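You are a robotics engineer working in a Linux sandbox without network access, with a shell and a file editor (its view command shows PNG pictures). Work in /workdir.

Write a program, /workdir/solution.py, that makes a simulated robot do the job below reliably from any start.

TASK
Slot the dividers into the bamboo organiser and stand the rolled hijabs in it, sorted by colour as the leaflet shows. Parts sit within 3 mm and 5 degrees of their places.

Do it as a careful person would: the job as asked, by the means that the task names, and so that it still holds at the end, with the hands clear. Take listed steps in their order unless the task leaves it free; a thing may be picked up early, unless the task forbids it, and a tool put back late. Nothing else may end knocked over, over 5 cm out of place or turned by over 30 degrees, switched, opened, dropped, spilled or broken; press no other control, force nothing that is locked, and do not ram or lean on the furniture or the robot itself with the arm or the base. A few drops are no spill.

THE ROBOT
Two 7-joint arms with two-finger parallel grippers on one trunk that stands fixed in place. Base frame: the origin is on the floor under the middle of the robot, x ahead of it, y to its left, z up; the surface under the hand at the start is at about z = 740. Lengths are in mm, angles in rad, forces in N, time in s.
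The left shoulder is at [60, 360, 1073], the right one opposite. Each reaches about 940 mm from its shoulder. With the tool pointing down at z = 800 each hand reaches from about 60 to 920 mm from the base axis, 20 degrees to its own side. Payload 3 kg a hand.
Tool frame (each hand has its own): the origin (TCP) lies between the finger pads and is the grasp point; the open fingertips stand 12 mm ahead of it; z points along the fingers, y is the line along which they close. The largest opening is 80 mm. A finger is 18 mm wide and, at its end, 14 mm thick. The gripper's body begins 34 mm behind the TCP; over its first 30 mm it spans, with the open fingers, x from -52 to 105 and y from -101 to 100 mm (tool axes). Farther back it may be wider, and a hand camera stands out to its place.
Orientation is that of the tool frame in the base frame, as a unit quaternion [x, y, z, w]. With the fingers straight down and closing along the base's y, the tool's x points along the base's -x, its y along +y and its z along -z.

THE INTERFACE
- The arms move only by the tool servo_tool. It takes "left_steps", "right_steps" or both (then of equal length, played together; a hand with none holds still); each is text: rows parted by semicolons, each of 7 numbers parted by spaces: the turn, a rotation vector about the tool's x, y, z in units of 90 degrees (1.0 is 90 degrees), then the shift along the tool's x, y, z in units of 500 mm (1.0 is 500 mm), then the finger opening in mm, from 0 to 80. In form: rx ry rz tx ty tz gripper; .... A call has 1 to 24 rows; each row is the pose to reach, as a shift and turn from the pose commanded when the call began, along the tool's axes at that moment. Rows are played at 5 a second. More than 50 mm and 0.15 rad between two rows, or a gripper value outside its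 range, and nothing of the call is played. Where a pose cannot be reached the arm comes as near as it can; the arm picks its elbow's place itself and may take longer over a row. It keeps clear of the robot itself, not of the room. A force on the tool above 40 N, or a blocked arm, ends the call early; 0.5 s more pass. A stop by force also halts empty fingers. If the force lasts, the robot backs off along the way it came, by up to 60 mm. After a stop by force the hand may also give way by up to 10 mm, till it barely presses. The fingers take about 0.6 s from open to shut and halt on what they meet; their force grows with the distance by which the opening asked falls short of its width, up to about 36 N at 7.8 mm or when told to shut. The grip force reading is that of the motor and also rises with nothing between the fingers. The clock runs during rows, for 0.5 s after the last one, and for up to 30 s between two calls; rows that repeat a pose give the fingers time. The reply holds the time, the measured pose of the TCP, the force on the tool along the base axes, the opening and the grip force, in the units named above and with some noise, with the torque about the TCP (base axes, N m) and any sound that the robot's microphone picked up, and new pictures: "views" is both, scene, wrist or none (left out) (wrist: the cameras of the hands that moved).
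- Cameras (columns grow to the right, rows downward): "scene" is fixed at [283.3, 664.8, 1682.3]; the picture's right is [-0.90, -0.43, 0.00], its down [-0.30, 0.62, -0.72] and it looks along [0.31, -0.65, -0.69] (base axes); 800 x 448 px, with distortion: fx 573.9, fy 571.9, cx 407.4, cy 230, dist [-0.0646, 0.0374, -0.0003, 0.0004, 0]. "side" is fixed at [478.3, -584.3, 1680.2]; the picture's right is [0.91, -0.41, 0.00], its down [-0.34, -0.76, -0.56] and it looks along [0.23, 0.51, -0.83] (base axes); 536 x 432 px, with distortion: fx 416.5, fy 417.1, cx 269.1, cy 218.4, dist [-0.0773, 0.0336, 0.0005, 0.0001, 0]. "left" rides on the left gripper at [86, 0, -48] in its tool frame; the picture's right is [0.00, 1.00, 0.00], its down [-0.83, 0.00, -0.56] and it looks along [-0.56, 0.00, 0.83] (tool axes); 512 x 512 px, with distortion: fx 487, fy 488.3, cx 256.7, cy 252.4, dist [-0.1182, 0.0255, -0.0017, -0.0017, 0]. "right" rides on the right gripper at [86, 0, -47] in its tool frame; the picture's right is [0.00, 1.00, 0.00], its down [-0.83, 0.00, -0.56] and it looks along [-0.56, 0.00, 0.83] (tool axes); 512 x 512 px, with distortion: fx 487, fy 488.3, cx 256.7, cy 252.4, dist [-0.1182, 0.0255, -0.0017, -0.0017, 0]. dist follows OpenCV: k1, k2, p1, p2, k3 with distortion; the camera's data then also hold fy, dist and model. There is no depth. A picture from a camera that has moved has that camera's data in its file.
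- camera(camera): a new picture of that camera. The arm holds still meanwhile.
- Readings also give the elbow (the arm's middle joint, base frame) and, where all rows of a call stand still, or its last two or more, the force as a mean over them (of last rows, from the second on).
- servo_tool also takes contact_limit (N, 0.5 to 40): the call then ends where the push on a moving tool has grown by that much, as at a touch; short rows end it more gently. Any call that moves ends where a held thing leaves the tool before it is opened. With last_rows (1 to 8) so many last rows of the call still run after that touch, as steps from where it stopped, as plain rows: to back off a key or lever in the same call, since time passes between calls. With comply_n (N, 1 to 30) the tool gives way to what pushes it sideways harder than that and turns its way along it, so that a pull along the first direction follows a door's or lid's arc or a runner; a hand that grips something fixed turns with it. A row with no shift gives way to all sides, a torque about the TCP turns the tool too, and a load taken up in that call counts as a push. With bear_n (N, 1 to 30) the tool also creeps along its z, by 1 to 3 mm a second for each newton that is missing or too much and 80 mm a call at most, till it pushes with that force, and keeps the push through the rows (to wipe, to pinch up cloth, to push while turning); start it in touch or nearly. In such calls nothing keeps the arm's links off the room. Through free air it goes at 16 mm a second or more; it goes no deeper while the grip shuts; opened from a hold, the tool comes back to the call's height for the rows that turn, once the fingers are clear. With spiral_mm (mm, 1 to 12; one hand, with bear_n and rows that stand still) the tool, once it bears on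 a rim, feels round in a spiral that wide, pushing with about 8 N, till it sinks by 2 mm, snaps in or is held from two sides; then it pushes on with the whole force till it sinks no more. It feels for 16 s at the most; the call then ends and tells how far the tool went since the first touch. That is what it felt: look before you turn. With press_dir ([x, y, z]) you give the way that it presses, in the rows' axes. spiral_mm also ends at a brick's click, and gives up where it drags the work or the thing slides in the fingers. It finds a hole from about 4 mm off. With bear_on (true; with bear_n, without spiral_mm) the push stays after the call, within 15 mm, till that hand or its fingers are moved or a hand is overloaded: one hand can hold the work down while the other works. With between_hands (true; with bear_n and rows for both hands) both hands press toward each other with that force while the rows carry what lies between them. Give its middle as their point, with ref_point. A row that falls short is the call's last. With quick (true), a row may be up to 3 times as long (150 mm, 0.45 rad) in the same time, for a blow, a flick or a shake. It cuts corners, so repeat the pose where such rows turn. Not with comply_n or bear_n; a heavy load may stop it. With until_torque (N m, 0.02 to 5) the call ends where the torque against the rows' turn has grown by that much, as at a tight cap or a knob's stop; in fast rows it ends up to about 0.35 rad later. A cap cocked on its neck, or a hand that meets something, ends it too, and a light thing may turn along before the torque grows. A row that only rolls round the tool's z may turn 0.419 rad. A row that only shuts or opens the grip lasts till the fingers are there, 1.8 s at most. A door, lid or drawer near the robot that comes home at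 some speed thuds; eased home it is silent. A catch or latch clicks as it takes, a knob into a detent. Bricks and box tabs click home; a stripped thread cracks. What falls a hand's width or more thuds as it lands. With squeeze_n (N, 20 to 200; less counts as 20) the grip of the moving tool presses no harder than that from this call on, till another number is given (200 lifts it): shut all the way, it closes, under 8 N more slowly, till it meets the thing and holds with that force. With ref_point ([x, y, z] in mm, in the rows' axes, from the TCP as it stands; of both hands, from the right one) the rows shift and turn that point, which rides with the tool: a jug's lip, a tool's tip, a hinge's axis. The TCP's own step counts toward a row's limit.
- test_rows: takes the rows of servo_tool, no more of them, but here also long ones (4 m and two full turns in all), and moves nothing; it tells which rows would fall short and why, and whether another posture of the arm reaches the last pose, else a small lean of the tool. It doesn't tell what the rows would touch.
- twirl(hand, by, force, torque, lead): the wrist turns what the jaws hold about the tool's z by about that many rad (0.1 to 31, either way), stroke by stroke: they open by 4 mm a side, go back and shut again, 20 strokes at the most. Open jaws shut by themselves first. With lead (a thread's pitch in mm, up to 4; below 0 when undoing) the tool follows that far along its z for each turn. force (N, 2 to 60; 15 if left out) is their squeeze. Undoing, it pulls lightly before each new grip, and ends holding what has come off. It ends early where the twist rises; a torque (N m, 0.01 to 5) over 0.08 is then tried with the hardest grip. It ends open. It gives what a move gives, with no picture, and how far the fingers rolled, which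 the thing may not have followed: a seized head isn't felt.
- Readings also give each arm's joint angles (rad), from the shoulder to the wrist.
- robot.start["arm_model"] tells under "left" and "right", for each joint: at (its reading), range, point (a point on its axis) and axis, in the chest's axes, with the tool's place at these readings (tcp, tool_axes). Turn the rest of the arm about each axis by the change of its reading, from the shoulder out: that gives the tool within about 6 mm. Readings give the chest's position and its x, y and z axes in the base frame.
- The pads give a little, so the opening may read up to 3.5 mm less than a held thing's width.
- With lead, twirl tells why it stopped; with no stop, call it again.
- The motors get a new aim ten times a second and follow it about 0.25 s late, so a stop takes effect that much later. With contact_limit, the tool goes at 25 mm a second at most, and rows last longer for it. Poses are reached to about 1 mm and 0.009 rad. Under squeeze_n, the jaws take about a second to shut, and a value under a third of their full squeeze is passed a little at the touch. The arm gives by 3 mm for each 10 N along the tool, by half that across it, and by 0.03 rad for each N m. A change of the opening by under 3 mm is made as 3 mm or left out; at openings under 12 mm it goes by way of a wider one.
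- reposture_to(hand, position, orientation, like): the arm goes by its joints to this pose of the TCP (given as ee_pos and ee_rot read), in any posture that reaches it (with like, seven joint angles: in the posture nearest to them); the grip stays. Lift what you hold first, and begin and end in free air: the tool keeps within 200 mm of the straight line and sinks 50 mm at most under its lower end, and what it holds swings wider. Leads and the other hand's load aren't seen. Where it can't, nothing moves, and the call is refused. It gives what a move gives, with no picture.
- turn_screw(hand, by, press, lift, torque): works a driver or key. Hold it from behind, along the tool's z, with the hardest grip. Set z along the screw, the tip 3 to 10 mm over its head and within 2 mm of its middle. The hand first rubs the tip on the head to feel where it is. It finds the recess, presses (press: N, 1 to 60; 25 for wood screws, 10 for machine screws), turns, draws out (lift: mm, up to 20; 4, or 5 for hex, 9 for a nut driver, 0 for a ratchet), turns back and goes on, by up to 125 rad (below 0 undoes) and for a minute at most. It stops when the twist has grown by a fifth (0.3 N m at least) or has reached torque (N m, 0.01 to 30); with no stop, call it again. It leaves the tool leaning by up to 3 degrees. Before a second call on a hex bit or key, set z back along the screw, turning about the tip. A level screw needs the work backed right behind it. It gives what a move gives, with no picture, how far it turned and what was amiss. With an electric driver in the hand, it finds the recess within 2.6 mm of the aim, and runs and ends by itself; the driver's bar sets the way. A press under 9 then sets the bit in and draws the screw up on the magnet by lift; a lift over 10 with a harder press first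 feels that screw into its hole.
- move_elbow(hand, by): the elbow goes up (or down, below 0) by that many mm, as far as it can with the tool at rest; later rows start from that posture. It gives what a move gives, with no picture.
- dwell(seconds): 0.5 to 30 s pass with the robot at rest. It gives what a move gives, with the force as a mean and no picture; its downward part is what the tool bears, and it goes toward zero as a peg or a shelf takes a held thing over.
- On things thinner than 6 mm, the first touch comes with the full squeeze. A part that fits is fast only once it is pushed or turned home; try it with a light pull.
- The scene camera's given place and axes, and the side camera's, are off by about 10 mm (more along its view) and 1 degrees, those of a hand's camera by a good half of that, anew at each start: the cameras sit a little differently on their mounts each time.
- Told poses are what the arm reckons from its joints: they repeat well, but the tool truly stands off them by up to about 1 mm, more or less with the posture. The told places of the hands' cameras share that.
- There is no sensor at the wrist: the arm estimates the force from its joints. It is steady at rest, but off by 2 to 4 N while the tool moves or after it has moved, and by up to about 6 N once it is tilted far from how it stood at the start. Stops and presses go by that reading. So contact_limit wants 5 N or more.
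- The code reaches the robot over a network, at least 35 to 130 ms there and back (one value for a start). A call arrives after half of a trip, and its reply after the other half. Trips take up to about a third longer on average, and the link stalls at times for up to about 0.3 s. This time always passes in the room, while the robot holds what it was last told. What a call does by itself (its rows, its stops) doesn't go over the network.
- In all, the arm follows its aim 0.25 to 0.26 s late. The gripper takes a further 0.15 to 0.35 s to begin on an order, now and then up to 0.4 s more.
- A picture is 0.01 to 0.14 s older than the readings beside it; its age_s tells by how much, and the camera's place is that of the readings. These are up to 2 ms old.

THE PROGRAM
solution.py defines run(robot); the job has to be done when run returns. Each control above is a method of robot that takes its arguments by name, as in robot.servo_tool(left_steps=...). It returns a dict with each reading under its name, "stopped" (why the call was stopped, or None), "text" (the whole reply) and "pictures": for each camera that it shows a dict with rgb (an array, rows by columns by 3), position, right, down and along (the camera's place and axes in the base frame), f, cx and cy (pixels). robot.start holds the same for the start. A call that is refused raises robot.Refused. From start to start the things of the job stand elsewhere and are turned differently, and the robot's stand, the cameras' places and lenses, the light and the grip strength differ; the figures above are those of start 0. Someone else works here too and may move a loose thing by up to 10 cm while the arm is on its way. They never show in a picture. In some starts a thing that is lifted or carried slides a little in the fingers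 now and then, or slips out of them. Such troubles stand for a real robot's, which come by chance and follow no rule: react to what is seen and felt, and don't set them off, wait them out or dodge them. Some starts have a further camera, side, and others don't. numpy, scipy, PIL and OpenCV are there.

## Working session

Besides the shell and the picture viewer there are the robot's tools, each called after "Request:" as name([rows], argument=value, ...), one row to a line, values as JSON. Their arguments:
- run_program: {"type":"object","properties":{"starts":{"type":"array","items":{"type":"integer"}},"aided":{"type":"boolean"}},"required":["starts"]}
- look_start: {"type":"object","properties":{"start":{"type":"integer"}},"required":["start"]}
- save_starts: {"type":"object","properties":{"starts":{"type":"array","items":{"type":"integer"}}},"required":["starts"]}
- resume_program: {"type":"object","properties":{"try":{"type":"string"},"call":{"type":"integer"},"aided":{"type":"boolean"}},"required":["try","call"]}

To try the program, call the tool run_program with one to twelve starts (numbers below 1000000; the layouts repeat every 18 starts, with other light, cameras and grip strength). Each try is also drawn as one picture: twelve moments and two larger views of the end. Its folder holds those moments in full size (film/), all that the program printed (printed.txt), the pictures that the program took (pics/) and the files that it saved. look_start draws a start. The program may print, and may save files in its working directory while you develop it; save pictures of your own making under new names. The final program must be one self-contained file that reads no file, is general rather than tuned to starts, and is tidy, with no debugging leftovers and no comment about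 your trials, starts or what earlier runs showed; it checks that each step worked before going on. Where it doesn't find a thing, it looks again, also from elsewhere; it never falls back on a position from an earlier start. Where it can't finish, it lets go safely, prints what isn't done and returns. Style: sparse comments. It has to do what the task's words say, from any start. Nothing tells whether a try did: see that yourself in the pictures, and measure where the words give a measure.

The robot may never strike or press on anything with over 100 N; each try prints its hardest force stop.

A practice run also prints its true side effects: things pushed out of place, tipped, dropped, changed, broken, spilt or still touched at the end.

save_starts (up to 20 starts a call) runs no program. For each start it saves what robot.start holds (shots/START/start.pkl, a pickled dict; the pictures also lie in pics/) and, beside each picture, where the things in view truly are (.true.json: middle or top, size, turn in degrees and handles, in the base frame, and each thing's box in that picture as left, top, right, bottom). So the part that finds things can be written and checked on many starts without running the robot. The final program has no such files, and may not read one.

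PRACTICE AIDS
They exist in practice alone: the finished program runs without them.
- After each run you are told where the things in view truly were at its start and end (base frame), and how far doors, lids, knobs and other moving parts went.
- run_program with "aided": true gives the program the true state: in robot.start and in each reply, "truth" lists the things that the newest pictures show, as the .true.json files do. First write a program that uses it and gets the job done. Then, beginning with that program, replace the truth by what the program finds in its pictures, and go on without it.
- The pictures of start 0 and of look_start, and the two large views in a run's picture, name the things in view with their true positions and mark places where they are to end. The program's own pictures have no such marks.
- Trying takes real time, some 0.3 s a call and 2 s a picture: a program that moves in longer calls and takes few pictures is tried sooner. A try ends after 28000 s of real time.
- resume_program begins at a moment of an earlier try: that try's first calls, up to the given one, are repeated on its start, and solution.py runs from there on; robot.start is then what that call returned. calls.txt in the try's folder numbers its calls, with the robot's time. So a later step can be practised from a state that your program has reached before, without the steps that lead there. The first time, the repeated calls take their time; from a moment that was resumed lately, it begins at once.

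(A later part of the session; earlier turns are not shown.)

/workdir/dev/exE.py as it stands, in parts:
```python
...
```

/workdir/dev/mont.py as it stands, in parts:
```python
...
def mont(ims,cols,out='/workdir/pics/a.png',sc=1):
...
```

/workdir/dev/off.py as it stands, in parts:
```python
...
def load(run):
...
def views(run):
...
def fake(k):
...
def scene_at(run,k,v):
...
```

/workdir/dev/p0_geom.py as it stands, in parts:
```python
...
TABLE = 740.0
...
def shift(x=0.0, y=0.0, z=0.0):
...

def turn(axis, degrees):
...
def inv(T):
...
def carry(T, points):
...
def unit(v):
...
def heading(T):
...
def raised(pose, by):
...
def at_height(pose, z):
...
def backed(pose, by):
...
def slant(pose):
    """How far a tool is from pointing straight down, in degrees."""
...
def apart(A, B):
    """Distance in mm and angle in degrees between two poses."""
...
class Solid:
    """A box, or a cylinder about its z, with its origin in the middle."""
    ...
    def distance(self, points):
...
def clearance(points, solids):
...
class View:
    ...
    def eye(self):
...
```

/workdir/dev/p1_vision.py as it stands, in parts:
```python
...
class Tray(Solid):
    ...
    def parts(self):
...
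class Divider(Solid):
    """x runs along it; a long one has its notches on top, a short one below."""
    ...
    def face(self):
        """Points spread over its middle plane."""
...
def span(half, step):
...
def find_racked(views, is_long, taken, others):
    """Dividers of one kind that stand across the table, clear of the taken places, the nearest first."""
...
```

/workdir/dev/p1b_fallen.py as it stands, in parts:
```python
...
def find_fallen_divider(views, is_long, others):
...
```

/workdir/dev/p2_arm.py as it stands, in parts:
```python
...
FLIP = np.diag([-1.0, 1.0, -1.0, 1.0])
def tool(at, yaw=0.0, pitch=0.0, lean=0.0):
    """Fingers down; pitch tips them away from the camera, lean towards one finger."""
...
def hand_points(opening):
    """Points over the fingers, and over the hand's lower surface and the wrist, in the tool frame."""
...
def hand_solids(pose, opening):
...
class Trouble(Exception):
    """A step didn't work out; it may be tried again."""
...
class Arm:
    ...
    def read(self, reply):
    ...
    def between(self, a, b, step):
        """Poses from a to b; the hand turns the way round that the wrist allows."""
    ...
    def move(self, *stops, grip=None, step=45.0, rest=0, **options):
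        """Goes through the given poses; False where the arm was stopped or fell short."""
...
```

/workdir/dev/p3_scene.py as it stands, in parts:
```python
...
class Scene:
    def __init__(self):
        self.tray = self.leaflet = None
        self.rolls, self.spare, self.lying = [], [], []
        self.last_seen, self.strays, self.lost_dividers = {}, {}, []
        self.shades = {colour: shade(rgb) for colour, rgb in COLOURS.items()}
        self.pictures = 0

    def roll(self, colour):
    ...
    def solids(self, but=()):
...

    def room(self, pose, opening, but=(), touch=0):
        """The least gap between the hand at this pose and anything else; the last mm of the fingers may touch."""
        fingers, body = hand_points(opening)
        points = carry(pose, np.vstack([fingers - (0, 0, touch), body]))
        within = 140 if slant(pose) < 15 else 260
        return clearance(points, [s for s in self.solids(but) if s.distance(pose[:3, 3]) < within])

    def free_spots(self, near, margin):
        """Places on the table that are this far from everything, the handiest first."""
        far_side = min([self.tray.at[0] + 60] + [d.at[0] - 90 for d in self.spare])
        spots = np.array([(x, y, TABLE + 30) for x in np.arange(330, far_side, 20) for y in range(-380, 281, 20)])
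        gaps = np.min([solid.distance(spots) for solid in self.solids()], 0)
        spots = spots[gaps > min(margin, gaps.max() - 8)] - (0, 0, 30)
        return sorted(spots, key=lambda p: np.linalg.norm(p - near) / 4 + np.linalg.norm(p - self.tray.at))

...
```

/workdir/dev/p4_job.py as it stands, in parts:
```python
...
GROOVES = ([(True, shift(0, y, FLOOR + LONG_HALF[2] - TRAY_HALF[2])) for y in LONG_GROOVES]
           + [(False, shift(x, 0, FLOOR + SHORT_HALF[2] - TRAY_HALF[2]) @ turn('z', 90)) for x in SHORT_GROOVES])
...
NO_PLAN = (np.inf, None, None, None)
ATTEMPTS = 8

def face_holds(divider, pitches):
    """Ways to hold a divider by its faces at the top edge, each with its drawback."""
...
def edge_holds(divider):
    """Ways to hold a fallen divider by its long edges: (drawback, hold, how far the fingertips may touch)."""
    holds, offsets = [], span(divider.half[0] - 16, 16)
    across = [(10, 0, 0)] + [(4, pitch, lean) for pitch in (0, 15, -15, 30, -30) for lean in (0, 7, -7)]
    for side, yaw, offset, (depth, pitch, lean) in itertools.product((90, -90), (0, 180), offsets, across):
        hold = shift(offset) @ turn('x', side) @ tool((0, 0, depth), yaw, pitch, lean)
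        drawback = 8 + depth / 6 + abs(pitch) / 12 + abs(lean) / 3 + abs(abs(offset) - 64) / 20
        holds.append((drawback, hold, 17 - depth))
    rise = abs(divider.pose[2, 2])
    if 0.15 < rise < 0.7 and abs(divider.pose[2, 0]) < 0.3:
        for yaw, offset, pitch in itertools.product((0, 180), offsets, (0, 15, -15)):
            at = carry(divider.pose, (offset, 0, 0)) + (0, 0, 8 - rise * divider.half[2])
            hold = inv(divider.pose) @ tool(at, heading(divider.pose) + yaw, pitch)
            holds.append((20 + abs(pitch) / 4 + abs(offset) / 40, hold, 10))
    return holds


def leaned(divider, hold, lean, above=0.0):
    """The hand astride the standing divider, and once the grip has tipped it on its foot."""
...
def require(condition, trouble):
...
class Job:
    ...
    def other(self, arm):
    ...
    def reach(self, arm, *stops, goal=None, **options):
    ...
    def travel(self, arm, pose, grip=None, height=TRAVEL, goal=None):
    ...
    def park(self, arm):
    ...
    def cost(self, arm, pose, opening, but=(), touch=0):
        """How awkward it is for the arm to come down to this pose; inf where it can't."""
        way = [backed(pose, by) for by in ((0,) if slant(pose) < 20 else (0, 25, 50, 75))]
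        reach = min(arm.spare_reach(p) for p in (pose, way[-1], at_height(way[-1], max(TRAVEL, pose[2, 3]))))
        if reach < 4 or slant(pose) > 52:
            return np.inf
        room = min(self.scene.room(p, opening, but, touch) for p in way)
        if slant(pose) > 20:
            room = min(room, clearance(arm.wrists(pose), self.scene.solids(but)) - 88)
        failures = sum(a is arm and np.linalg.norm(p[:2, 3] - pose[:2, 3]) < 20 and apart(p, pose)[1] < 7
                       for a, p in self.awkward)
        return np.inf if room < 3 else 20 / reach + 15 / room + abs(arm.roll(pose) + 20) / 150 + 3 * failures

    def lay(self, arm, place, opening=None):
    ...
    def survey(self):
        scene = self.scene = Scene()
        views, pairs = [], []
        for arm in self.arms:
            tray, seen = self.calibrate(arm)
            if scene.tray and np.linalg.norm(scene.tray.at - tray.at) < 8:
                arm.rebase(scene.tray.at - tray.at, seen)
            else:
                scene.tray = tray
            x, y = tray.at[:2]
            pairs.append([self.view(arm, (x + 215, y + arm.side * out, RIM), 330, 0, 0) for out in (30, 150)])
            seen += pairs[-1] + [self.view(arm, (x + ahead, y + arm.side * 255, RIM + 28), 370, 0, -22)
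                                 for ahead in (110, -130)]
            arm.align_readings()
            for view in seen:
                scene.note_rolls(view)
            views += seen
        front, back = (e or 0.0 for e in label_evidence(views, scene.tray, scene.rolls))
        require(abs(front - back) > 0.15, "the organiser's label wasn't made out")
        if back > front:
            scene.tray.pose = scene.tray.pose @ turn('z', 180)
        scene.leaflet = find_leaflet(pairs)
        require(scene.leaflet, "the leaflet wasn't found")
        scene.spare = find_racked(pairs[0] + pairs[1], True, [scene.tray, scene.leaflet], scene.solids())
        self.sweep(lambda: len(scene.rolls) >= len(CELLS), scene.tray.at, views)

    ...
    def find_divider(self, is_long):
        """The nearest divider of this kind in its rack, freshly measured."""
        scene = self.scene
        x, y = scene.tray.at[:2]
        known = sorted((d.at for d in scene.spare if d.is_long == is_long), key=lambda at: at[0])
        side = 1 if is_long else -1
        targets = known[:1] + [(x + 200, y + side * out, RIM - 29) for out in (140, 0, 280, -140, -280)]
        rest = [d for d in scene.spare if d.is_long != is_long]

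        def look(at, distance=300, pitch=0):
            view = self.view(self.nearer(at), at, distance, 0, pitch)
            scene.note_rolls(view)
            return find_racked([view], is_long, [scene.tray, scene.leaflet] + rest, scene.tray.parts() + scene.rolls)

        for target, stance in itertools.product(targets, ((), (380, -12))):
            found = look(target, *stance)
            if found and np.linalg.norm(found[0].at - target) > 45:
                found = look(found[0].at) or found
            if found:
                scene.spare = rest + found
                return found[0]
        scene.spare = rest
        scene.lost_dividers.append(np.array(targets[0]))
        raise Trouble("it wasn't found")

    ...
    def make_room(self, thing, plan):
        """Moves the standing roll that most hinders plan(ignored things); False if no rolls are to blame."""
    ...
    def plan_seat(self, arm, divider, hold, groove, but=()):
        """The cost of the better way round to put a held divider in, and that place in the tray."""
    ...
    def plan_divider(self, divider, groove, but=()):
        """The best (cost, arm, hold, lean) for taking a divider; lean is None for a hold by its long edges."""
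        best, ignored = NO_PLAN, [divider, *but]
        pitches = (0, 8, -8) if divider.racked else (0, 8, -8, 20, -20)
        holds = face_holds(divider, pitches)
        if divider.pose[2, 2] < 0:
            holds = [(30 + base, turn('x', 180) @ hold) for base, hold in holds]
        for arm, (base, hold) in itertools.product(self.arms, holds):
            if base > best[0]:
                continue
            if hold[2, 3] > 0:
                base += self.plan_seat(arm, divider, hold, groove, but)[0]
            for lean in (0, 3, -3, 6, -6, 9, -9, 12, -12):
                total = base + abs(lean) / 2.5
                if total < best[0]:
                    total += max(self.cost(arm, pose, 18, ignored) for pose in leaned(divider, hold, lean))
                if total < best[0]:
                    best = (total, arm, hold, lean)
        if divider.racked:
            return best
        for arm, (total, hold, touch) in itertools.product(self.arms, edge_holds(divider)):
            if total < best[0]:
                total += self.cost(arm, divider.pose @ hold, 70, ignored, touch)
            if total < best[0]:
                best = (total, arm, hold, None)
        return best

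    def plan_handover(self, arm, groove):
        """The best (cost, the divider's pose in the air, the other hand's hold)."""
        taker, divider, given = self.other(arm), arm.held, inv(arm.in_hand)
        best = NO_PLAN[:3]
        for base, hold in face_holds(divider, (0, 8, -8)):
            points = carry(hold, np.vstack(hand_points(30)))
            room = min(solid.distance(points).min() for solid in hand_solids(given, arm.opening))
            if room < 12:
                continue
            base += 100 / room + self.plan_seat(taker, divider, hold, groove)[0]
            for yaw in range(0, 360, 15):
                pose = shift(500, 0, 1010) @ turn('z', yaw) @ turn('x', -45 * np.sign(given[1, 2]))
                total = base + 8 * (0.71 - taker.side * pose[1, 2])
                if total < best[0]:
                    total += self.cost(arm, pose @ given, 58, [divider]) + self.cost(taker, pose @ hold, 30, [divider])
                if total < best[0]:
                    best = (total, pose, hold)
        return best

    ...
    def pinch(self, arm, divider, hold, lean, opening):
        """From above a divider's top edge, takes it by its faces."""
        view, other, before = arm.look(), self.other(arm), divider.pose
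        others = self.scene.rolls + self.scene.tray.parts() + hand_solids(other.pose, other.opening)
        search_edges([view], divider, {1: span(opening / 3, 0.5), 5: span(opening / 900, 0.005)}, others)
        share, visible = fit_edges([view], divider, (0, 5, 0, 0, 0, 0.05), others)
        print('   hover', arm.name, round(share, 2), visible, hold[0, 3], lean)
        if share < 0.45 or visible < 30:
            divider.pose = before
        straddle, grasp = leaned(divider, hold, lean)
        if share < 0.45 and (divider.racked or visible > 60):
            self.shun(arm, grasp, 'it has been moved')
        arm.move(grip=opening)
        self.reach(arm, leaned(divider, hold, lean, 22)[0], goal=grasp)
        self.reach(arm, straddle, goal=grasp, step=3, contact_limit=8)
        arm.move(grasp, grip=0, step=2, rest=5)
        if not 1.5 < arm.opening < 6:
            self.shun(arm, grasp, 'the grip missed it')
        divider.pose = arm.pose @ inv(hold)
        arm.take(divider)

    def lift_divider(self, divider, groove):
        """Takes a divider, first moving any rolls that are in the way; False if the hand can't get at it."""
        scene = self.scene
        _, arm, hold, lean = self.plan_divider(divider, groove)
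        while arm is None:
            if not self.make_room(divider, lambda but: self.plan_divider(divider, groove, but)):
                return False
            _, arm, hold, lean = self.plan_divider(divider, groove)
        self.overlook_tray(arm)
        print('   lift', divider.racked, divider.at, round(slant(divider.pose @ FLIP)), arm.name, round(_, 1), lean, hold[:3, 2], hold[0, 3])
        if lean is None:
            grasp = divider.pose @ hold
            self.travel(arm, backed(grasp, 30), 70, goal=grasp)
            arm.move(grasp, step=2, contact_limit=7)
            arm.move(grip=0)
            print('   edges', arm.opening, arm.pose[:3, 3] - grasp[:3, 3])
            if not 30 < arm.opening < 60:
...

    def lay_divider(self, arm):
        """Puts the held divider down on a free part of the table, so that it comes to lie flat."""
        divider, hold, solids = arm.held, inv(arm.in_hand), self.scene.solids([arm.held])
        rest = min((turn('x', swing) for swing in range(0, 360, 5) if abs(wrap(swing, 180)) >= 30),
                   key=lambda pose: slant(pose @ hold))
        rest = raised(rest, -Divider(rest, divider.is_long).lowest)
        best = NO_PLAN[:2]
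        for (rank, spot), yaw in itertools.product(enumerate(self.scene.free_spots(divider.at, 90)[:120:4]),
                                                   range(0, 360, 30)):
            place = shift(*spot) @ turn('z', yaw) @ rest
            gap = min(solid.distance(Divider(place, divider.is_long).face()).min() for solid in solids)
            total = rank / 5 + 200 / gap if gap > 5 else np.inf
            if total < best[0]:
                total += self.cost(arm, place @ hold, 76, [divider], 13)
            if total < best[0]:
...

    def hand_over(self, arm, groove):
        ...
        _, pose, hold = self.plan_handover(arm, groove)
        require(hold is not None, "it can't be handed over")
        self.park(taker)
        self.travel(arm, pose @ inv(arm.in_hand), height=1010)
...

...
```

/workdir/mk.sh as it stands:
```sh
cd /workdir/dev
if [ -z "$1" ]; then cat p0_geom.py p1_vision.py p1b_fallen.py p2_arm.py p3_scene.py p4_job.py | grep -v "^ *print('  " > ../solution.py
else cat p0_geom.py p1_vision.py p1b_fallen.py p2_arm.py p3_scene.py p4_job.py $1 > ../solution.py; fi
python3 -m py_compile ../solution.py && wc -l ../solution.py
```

```bash
cd /workdir; cp -r dev dev_bak4; python3 - <<'E'
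import re
p='dev/p3_scene.py'; s=open(p).read()
s=s.replace("""        self.rolls, self.spare, self.lying = [], [], []
""","""        self.rolls, self.spare, self.lying, self.racks = [], [], [], []
""")
s=s.replace("""    def room(self, pose, opening, but=(), touch=0):""","""    def obstacles(self, but=()):
        return self.solids(but) + self.racks

    def note_spare(self, dividers):
        \"\"\"Notes the dividers that stand in racks, and the base and ribs under each.\"\"\"
        self.spare = dividers
        for foot in (at_height(divider.pose, TABLE) for divider in dividers):
            if all(part.distance(foot[:3, 3]) > 0 for part in self.racks):
                self.racks += [Solid(foot, (77, 15, 6))] + [Solid(foot @ shift(x), (7, 15, 18)) for x in (-70, 70)]

    def room(self, pose, opening, but=(), touch=0):""")
s=s.replace("[s for s in self.solids(but) if s.distance(pose[:3, 3]) < within]","[s for s in self.obstacles(but) if s.distance(pose[:3, 3]) < within]")
s=s.replace("gaps = np.min([solid.distance(spots) for solid in self.solids()], 0)","gaps = np.min([solid.distance(spots) for solid in self.obstacles()], 0)")
open(p,'w').write(s)
p='dev/p4_job.py'; s=open(p).read()
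s=s.replace("scene.spare = find_racked(pairs[0] + pairs[1], True, [scene.tray, scene.leaflet], scene.solids())","scene.note_spare(find_racked(pairs[0] + pairs[1], True, [scene.tray, scene.leaflet], scene.solids()))")
s=s.replace("                scene.spare = rest + found\n","                scene.note_spare(rest + found)\n")
s=s.replace("""            return find_racked([view], is_long, [scene.tray, scene.leaflet] + rest, scene.tray.parts() + scene.rolls)
""","""            return find_racked([view], is_long, [scene.tray, scene.leaflet] + rest,
                               scene.tray.parts() + scene.rolls + scene.lying)
""")
s=s.replace("divider, hold, solids = arm.held, inv(arm.in_hand), self.scene.solids([arm.held])","divider, hold, solids = arm.held, inv(arm.in_hand), self.scene.obstacles([arm.held])")
open(p,'w').write(s)
E
cat > /tmp/h.py <<'E'
exec(open('/workdir/dev/off.py').read())
V=views('033_start6')
for i,v in enumerate(V):
    if v.held is not None and i>95: break
print(i,len(V),v.held,v.arm,len(v.tray[1]))
V=[v for v in V if v.held is not None and slant(inv(v.held[2]))>50]
print(len(V))
import pickle
C=pickle.load(open('/workdir/runs/033_start6/calls.pkl','rb')); c=[c for c in C if slant(inv(c[4]))>50][-3]; print(c[0],c[2],c[4])
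v=views('033_start6')[-3]
job=scene_at('033_start6',6,v); arm=job.arms[1]; d=Divider(np.eye(4),False); arm.held=d; arm.in_hand=c[4]; arm.opening=56.4
groove=GROOVES[len(v.tray[1])][1]; print(len(v.tray[1]))
taker=job.arms[0]; given=inv(arm.in_hand)
for base,hold in face_holds(d,(0,)):
    points = carry(hold, np.vstack(hand_points(30)))
    room = min(solid.distance(points).min() for solid in hand_solids(given, arm.opening))
    print(hold[0,3],round(heading(hold)),round(room,1),job.plan_seat(taker,d,hold,groove)[0])
E
python3 /tmp/h.py
```

```text
90 91 None right 3
0
274 right [[-1.   -0.   -0.   63.9 ]
 [-0.   -0.13  0.99  0.  ]
 [-0.    0.99  0.13  6.11]
 [ 0.    0.    0.    1.  ]]
3
0.0 180 13.9 1.239346383353594
16.0 180 -2.1 3.848079475758989
-16.0 180 19.4 3.8361717944054834
48.0 180 -23.9 3.8722326552201305
-48.0 180 19.4 3.831771422859997
62.0 180 -24.1 1.3665045842720445
-62.0 180 19.6 1.8578850362647554
0.0 0 13.9 1.239346383353594
16.0 0 -2.1 3.8361717944054834
-16.0 0 16.4 3.848079475758989
48.0 0 -23.9 3.831771422859997
-48.0 0 17.8 3.8722326552201305
62.0 0 -24.1 1.8578850362647554
-62.0 0 19.6 1.3665045842720445
```

```bash
cd /workdir; python3 - <<'E'
p='dev/p4_job.py'; s=open(p).read()
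s=s.replace("""            for yaw in range(0, 360, 15):
                pose = shift(500, 0, 1010) @ turn('z', yaw) @ turn('x', -45 * np.sign(given[1, 2]))
                total = base + 8 * (0.71 - taker.side * pose[1, 2])
""","""            for tilt, yaw in itertools.product((45, 49), range(0, 360, 15)):
                pose = shift(500, 0, 1010) @ turn('z', yaw) @ turn('x', -tilt * np.sign(given[1, 2]))
                total = base + tilt - 45 + 8 * (0.71 - taker.side * pose[1, 2])
""")
s=s.replace("""        require(hold is not None, "it can't be handed over")
""","""        if hold is None:
            self.lay_divider(arm)
            raise Trouble("it can't be handed over")
""")
s=s.replace("""    def plan_handover(self, arm, groove):""","""    def plan_slide(self, divider, groove):
        \"\"\"The best (cost, arm, pose, shift) for sliding a fallen divider by a fingertip to where it can be taken.\"\"\"
        best, solids = NO_PLAN, self.scene.obstacles([divider])
        gap = min(clearance(divider.face(), solids), 0) - 2
        for far, angle in itertools.product((35, 70), range(0, 360, 45)):
            way = far * turn('z', heading(divider.pose) + angle)[:3, 0]
            if any(clearance(divider.face() + k * way, solids) < gap for k in (0.25, 0.5, 0.75, 1)):
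                continue
            base = far / 35 + self.plan_divider(Divider(shift(*way) @ divider.pose, divider.is_long), groove)[0]
            for arm, offset, yaw, pitch in itertools.product(self.arms, (0, 32, -32, 64, -64), range(0, 360, 90),
                                                             (0, 20, -20)):
                at = carry(divider.pose, (offset, 0, 0))
                pose = tool(at + (0, 0, 14), heading(divider.pose) + yaw, pitch)
                total = base + abs(pitch) / 10 + abs(np.cross(at - divider.at, unit(way))[2]) / 8 + abs(offset) / 64
                if total < best[0]:
                    total += max(self.cost(arm, shift(*k * way) @ pose, 0, [divider], 8) for k in (0, 0.5, 1))
                if total < best[0]:
                    best = (total, arm, pose, way)
        return best

    def plan_handover(self, arm, groove):""")
s=s.replace("""            if not self.make_room(divider, lambda but: self.plan_divider(divider, groove, but)):
                return False
""","""            if not self.make_room(divider, lambda but: self.plan_divider(divider, groove, but)):
                require(divider.racked or not self.slide(divider, groove), 'it had to be slid clear first')
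                return False
""")
s=s.replace("""    def lay_divider(self, arm):""","""    def slide(self, divider, groove):
        \"\"\"Slides a fallen divider clear of what hems it in; False if there is no way to.\"\"\"
        _, arm, pose, way = self.plan_slide(divider, groove)
        if arm:
            print('   slide', arm.name, round(_, 1), pose[:3, 3], way)
            self.park(self.other(arm))
            self.travel(arm, backed(pose, 40), 0, goal=pose)
            arm.move(raised(pose, -6), step=3, contact_limit=7)
            print('   touch', arm.pose[:3, 3] - pose[:3, 3], arm.reply[arm.name + '_ft_force'])
            arm.move(shift(*way) @ arm.aim, step=5, bear_n=7)
            print('   slid', arm.pose[:3, 3] - pose[:3, 3], arm.reply[arm.name + '_ft_force'])
            self.scene.lost_dividers[-1] = divider.at + way
            self.reach(arm, backed(arm.aim, 50), step=12)
        return arm is not None

    def lay_divider(self, arm):""")
s=s.replace("ATTEMPTS = 8","ATTEMPTS = 10")
s=s.replace("""        failures = sum(a is arm and np.linalg.norm(p[:2, 3] - pose[:2, 3]) < 20 and apart(p, pose)[1] < 7
                       for a, p in self.awkward)
        return np.inf if room < 3 else 20 / reach + 15 / room + abs(arm.roll(pose) + 20) / 150 + 3 * failures
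""","""        failures = sum(3 if a is arm and apart(p, pose)[1] < 7 else 1
                       for a, p in self.awkward if np.linalg.norm(p[:2, 3] - pose[:2, 3]) < 20)
        return np.inf if room < 3 else 20 / reach + 15 / room + abs(arm.roll(pose) + 20) / 150 + failures
""")
s=s.replace("for pitch in (0, 15, -15, 30, -30) for lean in (0, 7, -7)]","for pitch in (0, 15, -15, 30, -30) for lean in (0, 7, -7)]")
open(p,'w').write(s)
E
cat > /tmp/s.py <<'E'
exec(open('/workdir/dev/off.py').read())
for k,is_long,n,nspare in ((0,False,4,0),(1,True,0,1),(3,True,1,0),(5,True,1,0),(8,True,0,1)):
    V=views('033_start%d'%k); v=V[-3]
    job=scene_at('',k,v); sc=job.scene
    allsp=fake(k).scene.spare; sc.note_spare(allsp)
    sc.spare=[d for d in allsp if d.is_long][2-nspare:] if is_long else []
    idx=[i for i,w in enumerate(V) if w.tag=='view']
    # last look_round: find five consecutive views that give the divider
    d=None
    for e in range(len(V)-2,len(V)-22,-1):
        vs=V[e-5:e]
        if len({w.arm for w in vs})>1: continue
        d=find_fallen_divider(vs,is_long,sc.solids())
        if d: break
    if not d: print(k,'none'); continue
    sc.lying=[d]; g=GROOVES[n][1]
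    t=time.time(); p=job.plan_divider(d,g); t1=time.time()-t
    print(k,d.at,round(slant(d.pose@FLIP)),'plan',p[0],p[1] and (p[1].name,p[2][:3,2],p[2][0,3],p[3]),round(t1,1))
    t=time.time(); p=job.plan_slide(d,g); print('   slide',p[0],p[1] and (p[1].name,p[2][:3,3],p[2][:3,2],p[3]),round(time.time()-t,1))
E
python3 /tmp/s.py
```

```text
0 [ 850.1  -264.71  759.06] 89 plan inf None 0.8
   slide 22.33634290197265 ('right', array([ 846.56, -233.12,  769.41]), array([ 0.34,  0.04, -0.94]), array([-27.35,  21.84,   0.  ])) 4.2
1 [728.22  82.76 742.35] 90 plan inf None 1.3
   slide inf None 16.1
3 [774.5  194.01 742.75] 90 plan inf None 1.2
   slide inf None 2.4
5 [760.83 128.29 742.18] 90 plan 15.059270283875097 ('left', array([ 0., -1., -0.]), np.float64(-112.0), None) 1.2
   slide 18.361295732189223 ('left', array([763.79,  96.43, 756.32]), array([ 0.,  0., -1.]), array([-3.24, 34.85,  0.  ])) 4.8
8 [835.6  155.38 779.22] 39 plan inf None 1.5
   slide inf None 19.6
```

```bash
cd /workdir; cat > /tmp/s2.py <<'E'
exec(open('/workdir/dev/off.py').read())
import os
S={}
for k,is_long,n,nspare in ((0,False,4,0),(1,True,0,1),(3,True,1,0),(5,True,1,0),(8,True,0,1)):
    V=views('033_start%d'%k); v=V[-3]
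    job=scene_at('',k,v); sc=job.scene
    allsp=fake(k).scene.spare; sc.note_spare(allsp)
    sc.spare=[d for d in allsp if d.is_long][2-nspare:] if is_long else []
    for e in range(len(V)-2,len(V)-22,-1):
        vs=V[e-5:e]
        if len({w.arm for w in vs})>1: continue
        d=find_fallen_divider(vs,is_long,sc.solids())
        if d: break
    S[k]=(is_long,n,nspare,d.pose,types.SimpleNamespace(tray=v.tray,leaflet=v.leaflet,rolls=v.rolls),vs[1].rgb.astype('u1'),vs[3].rgb.astype('u1'))
pickle.dump(S,open('/tmp/S.pkl','wb'))
mont([S[k][i] for i in (5,6) for k in (0,1,3,8)],4,sc=.75)
E
python3 /tmp/s2.py; cat > /tmp/s3.py <<'E'
exec(open('/workdir/dev/off.py').read())
S=pickle.load(open('/tmp/S.pkl','rb'))
def state(k):
    is_long,n,nspare,pose,v=S[k][:5]
    job=scene_at('',k,v); sc=job.scene
    allsp=fake(k).scene.spare; sc.note_spare(allsp)
    sc.spare=[d for d in allsp if d.is_long][2-nspare:] if is_long else []
    d=Divider(pose,is_long); sc.lying=[d]
    return job,d,GROOVES[n][1]
E
cat > /tmp/s4.py <<'E'
exec(open('/tmp/s3.py').read())
for k in (1,3,8):
    job,d,g=state(k); solids=job.scene.obstacles([d]); print(k,round(heading(d.pose)),round(clearance(d.face(),solids),1))
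    for far,angle in itertools.product((35,70,105),(0,180)):
        way=far*turn('z',heading(d.pose)+angle)[:3,0]
        c=min(clearance(d.face()+q*way,solids) for q in (.25,.5,.75,1))
        base=job.plan_divider(Divider(shift(*way)@d.pose,d.is_long),g)[0]
        h=min((max(job.cost(arm,shift(*q*way)@tool(carry(d.pose,(o,0,0))+(0,0,14),heading(d.pose)+yaw,pitch),0,[d],8) for q in (0,.5,1)),o,yaw,pitch) for arm in job.arms for o in (0,32,-32,64,-64,96,-96) for yaw in range(0,360,90) for pitch in (0,20,-20))
        print('  ',way,round(c,1),round(base,1),h)
E
python3 /tmp/s4.py
```

```text
1 90 -1.7
   [-0.02 35.    0.  ] -2.1 inf (np.float64(3.203354753688213), -96, 270, 0)
   [  0.02 -35.     0.  ] -1.8 inf (np.float64(2.896132211104701), -96, 270, 0)
   [-0.03 70.    0.  ] -2.2 inf (np.float64(3.5818991703548453), -96, 270, 0)
   [  0.03 -70.     0.  ] -1.8 inf (np.float64(3.447980071627649), -64, 270, 0)
   [ -0.05 105.     0.  ] -2.3 inf (inf, -96, 0, -20)
   [   0.05 -105.      0.  ] -1.8 inf (np.float64(3.7431490720303353), -32, 270, 0)
3 94 2.0
   [-2.19 34.93  0.  ] -2.9 inf (np.float64(2.1040691249382073), -96, 270, 0)
   [  2.19 -34.93   0.  ] 2.2 inf (np.float64(2.1252300728386713), -64, 270, 0)
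   [-4.39 69.86  0.  ] -2.9 inf (np.float64(3.847086786486371), 0, 0, 0)
   [  4.39 -69.86   0.  ] 2.3 inf (np.float64(2.7239040285376714), -64, 270, 0)
   [ -6.58 104.79   0.  ] -2.9 inf (inf, -96, 0, -20)
   [   6.58 -104.79    0.  ] -4.5 inf (np.float64(2.9140801983954465), 0, 270, 0)
8 83 -1.9
   [ 4.27 34.74  0.  ] -1.9 inf (np.float64(2.8424317665879313), 96, 270, 20)
   [ -4.27 -34.74   0.  ] -1.9 inf (np.float64(3.3040681476559954), -96, 270, 20)
   [ 8.55 69.48  0.  ] -1.9 inf (np.float64(3.4626867748073717), 64, 270, 20)
   [ -8.55 -69.48   0.  ] -1.9 inf (np.float64(3.3040681476559954), -96, 270, 20)
   [ 12.82 104.21   0.  ] -1.9 inf (np.float64(3.7608809437904753), 96, 90, -20)
   [ -12.82 -104.21    0.  ] -1.9 inf (np.float64(4.627085986918761), -96, 270, 20)
```

View /workdir/pics/a.png

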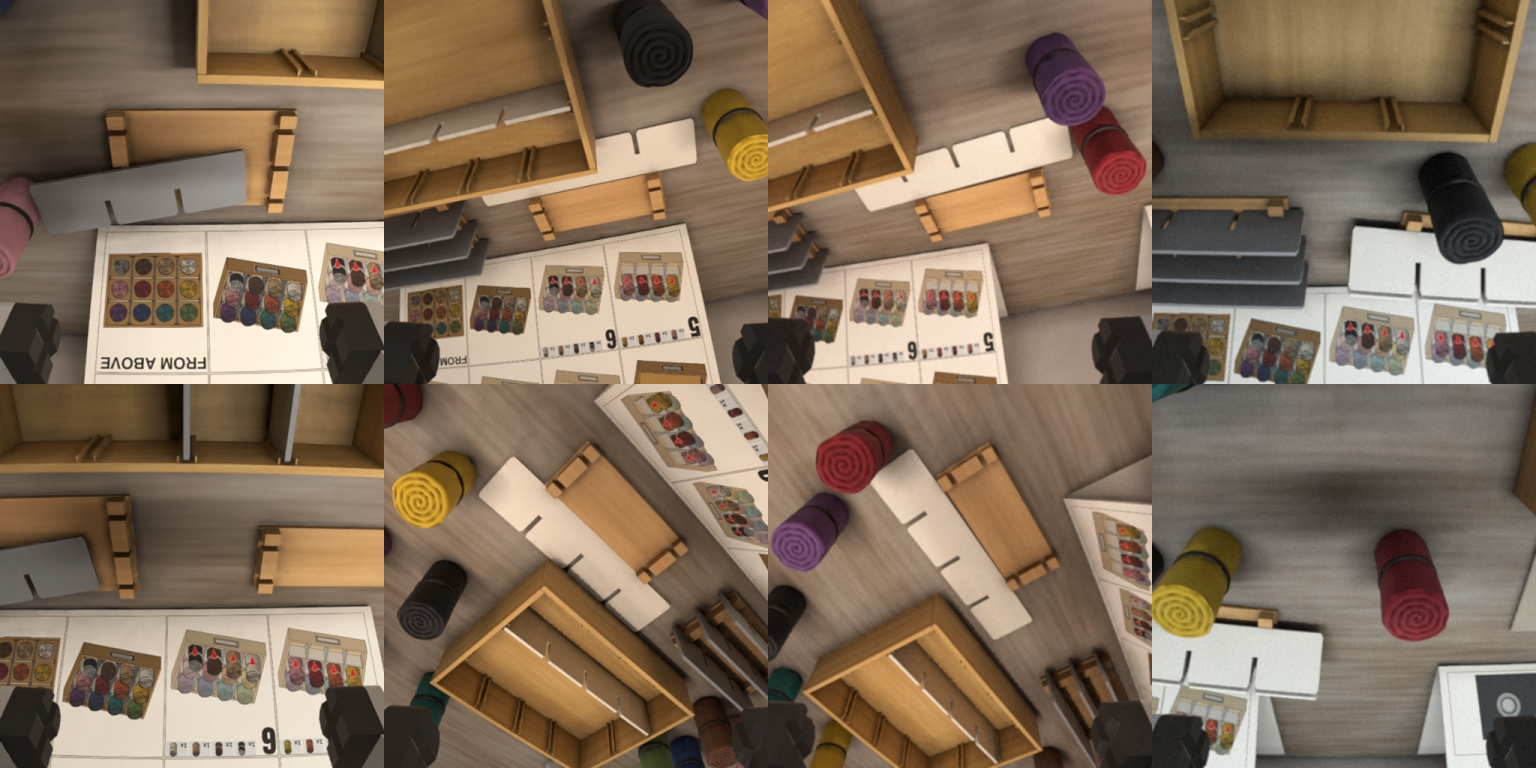

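```bash
cd /workdir; python3 - <<'E'
p='dev/p4_job.py'; s=open(p).read()
a=s.index("    def plan_slide("); b=s.index("    def plan_handover(")
s=s[:a]+'''    def plan_slide(self, divider, groove, but=()):
        """The best (cost, arm, pose, shift) for sliding a fallen divider by a fingertip to where it can be taken."""
        best, solids = NO_PLAN, self.scene.obstacles([divider, *but])
        gap = min(clearance(divider.face(), solids), 0) - 2
        for far, angle in itertools.product((35, 70), range(0, 360, 45)):
            way = far * turn('z', heading(divider.pose) + angle)[:3, 0]
            if any(clearance(divider.face() + k * way, solids) < gap for k in (0.25, 0.5, 0.75, 1)):
                continue
            slid = Divider(shift(*way) @ divider.pose, divider.is_long)
            base = far / 35 + self.plan_divider(slid, groove, [divider, *self.scene.rolls])[0]
            for arm, offset, yaw, pitch in itertools.product(self.arms, span(divider.half[0] - 31, 32),
                                                             range(0, 360, 90), (0, 20, -20)):
                at = carry(divider.pose, (offset, 0, 0))
                pose = tool(at + (0, 0, 14), heading(divider.pose) + yaw, pitch)
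                total = base + abs(pitch) / 10 + abs(np.cross(at - divider.at, unit(way))[2]) / 8 + abs(offset) / 64
                if total < best[0]:
                    total += max(self.cost(arm, shift(*k * way) @ pose, 0, [divider, *but], 8) for k in (0, 0.5, 1))
                if total < best[0]:
                    best = (total, arm, pose, way)
        return best

'''+s[b:]
open(p,'w').write(s)
E
sed -n '/^def span/,/^$/p' dev/p1_vision.py; cat > /tmp/s4.py <<'E'
exec(open('/tmp/s3.py').read())
for k in (0,1,3,5,8):
    job,d,g=state(k); 
    for but in ((),job.scene.rolls):
        t=time.time(); p=job.plan_divider(d,g,but); print(k,len(but),'plan',round(p[0],1),p[1] and (p[1].name,p[2][:3,2],p[2][0,3],p[3]),round(time.time()-t,1))
        t=time.time(); p=job.plan_slide(d,g,but); print('   slide',round(p[0],1),p[1] and (p[1].name,p[2][:3,3],p[2][:3,2],p[3]),round(time.time()-t,1))
E
python3 /tmp/s4.py
```

```text
def span(half, step):
    return np.arange(-round(half / step), round(half / step) + 1) * step

0 0 plan inf None 0.9
   slide 21.6 ('right', array([ 846.56, -233.12,  769.41]), array([ 0.34,  0.04, -0.94]), array([-34.78,  -3.9 ,   0.  ])) 2.2
0 12 plan inf None 0.7
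   slide 16.6 ('right', array([ 850.1 , -264.71,  773.06]), array([ 0.34,  0.04, -0.94]), array([-34.78,  -3.9 ,   0.  ])) 3.5
1 0 plan inf None 1.5
   slide 20.0 ('left', array([728.26, -13.24, 756.56]), array([ 0.,  0., -1.]), array([-0.03, 70.  ,  0.  ])) 11.2
1 12 plan inf None 1.2
   slide 18.3 ('left', array([728.19, 146.76, 756.2 ]), array([ 0.,  0., -1.]), array([-0.03, 70.  ,  0.  ])) 10.4
3 0 plan inf None 1.4
   slide inf None 2.3
3 12 plan 13.6 ('left', array([ 0.,  1., -0.]), np.float64(112.0), None) 0.9
   slide 14.8 ('left', array([774.5 , 194.01, 756.75]), array([ 0.,  0., -1.]), array([-2.19, 34.93,  0.  ])) 3.9
5 0 plan 15.1 ('left', array([ 0., -1., -0.]), np.float64(-112.0), None) 1.3
   slide 17.4 ('left', array([763.79,  96.43, 756.32]), array([ 0.,  0., -1.]), array([-3.24, 34.85,  0.  ])) 4.1
5 12 plan 13.9 ('left', array([ 0., -1., -0.]), np.float64(-112.0), None) 0.8
   slide 16.6 ('left', array([754.91, 192.02, 755.9 ]), array([ 0.,  0., -1.]), array([-3.24, 34.85,  0.  ])) 3.8
8 0 plan inf None 1.7
   slide inf None 14.9
8 12 plan inf None 1.1
   slide inf None 19.2
```

```bash
cd /workdir; python3 - <<'E'
p='dev/p4_job.py'; s=open(p).read()
s=s.replace("""        pitches = (0, 8, -8) if divider.racked else (0, 8, -8, 20, -20)
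        holds = face_holds(divider, pitches)
""","""        holds = face_holds(divider, (0, 8, -8) if divider.racked else (0, 8, -8, 20, -20))
        leans = sorted([*span(12, 3), *(() if divider.racked else (20, -20, 32, -32))], key=abs)
""")
s=s.replace("            for lean in (0, 3, -3, 6, -6, 9, -9, 12, -12):\n","            for lean in leans:\n")
s=s.replace("""        arm.move(grasp, grip=0, step=2, rest=5)
""","""        if abs(lean) > 12:
            self.reach(arm, grasp, step=3, contact_limit=10)
        arm.move(grasp, grip=0, step=2, rest=5)
""")
s=s.replace("""        while arm is None:
            if not self.make_room(divider, lambda but: self.plan_divider(divider, groove, but)):
                require(divider.racked or not self.slide(divider, groove), 'it had to be slid clear first')
                return False
""","""        while arm is None:
            if not self.make_room(divider, lambda but: self.plan_divider(divider, groove, but)):
                require(divider.racked or not self.slide(divider, groove), 'it had to be slid clear first')
                return False
""")
a=s.index("    def slide("); b=s.index("    def lay_divider(")
s=s[:a]+'''    def slide(self, divider, groove):
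        """Slides a fallen divider clear of what hems it in; False if there is no way to."""
        _, arm, pose, way = self.plan_slide(divider, groove)
        while arm is None:
            if not self.make_room(divider, lambda but: self.plan_slide(divider, groove, but)):
                return False
            _, arm, pose, way = self.plan_slide(divider, groove)
        print('   slide', arm.name, round(_, 1), pose[:3, 3], way)
        self.park(self.other(arm))
        self.travel(arm, backed(pose, 40), 0, goal=pose)
        arm.move(raised(pose, -6), step=3, contact_limit=7)
        print('   touch', arm.pose[:3, 3] - pose[:3, 3], arm.reply[arm.name + '_ft_force'])
        arm.move(shift(*way) @ arm.aim, step=5, bear_n=7)
        print('   slid', arm.pose[:3, 3] - pose[:3, 3], arm.reply[arm.name + '_ft_force'])
        self.scene.lost_dividers[-1] = divider.at + way
        self.reach(arm, backed(arm.aim, 50), step=12)
        return True

'''+s[b:]
open(p,'w').write(s)
E
python3 /tmp/s4.py; sed -n '/^def leaned/,/^$/p' dev/p4_job.py >/dev/null
```

```text
0 0 plan inf None 0.9
   slide 21.6 ('right', array([ 846.56, -233.12,  769.41]), array([ 0.34,  0.04, -0.94]), array([-34.78,  -3.9 ,   0.  ])) 2.3
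0 12 plan inf None 0.7
   slide 16.6 ('right', array([ 850.1 , -264.71,  773.06]), array([ 0.34,  0.04, -0.94]), array([-34.78,  -3.9 ,   0.  ])) 3.3
1 0 plan inf None 1.4
   slide 20.0 ('left', array([728.26, -13.24, 756.56]), array([ 0.,  0., -1.]), array([-0.03, 70.  ,  0.  ])) 11.2
1 12 plan inf None 1.2
   slide 18.3 ('left', array([728.19, 146.76, 756.2 ]), array([ 0.,  0., -1.]), array([-0.03, 70.  ,  0.  ])) 10.7
3 0 plan inf None 1.5
   slide inf None 2.4
3 12 plan 13.6 ('left', array([ 0.,  1., -0.]), np.float64(112.0), None) 1.0
   slide 14.8 ('left', array([774.5 , 194.01, 756.75]), array([ 0.,  0., -1.]), array([-2.19, 34.93,  0.  ])) 4.2
5 0 plan 15.1 ('left', array([ 0., -1., -0.]), np.float64(-112.0), None) 1.4
   slide 17.4 ('left', array([763.79,  96.43, 756.32]), array([ 0.,  0., -1.]), array([-3.24, 34.85,  0.  ])) 4.4
5 12 plan 13.9 ('left', array([ 0., -1., -0.]), np.float64(-112.0), None) 0.9
   slide 16.6 ('left', array([754.91, 192.02, 755.9 ]), array([ 0.,  0., -1.]), array([-3.24, 34.85,  0.  ])) 4.3
8 0 plan inf None 1.8
   slide inf None 16.1
8 12 plan inf None 1.4
   slide 23.2 ('left', array([835.6 , 155.38, 793.22]), array([ 0.34, -0.04, -0.94]), array([-69.48,   8.55,   0.  ])) 21.4
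```

```bash
cd /workdir; python3 - <<'E'
p='dev/p4_job.py'; s=open(p).read()
s=s.replace("""        leans = sorted([*span(12, 3), *(() if divider.racked else (20, -20, 32, -32))], key=abs)
""","""        tilt = slant(divider.pose @ FLIP)
        leans = sorted(span(tilt + 9 if 12 < tilt < 55 else 12, 3), key=abs)
""")
open(p,'w').write(s)
E
python3 /tmp/s4.py | tail -4; sh mk.sh "dbg.py exE.py"
```

```text
8 0 plan inf None 2.9
   slide 32.4 ('left', array([847.32, 250.66, 793.01]), array([ 0.34, -0.04, -0.94]), array([ 4.27, 34.74,  0.  ])) 26.2
8 12 plan 25.1 ('left', array([ 0.,  0., -1.]), np.float64(16.0), np.int64(-48)) 2.2
   slide 22.9 ('left', array([835.6 , 155.38, 793.22]), array([ 0.34, -0.04, -0.94]), array([-69.48,   8.55,   0.  ])) 32.1
2155 ../solution.py
```

```bash
cd /workdir; python3 - <<'E'
p='dev/p4_job.py'; s=open(p).read()
s=s.replace("""                    total += max(self.cost(arm, pose, 18, ignored) for pose in leaned(divider, hold, lean))
""","""                    straddle, grasp = leaned(divider, hold, lean)
                    way = [straddle, *arm.between(straddle, grasp, 13)]
                    total += max(self.cost(arm, pose, 18, ignored) for pose in way)
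""")
open(p,'w').write(s)
E
python3 /tmp/s4.py | tail -4; sh mk.sh "dbg.py exE.py"
```

```text
8 0 plan inf None 7.0
   slide 36.5 ('left', array([843.41, 218.9 , 793.08]), array([ 0.,  0., -1.]), array([-34.74,   4.27,   0.  ])) 58.2
8 12 plan inf None 5.5
   slide 22.9 ('left', array([835.6 , 155.38, 793.22]), array([ 0.34, -0.04, -0.94]), array([-69.48,   8.55,   0.  ])) 65.5
2157 ../solution.py
```

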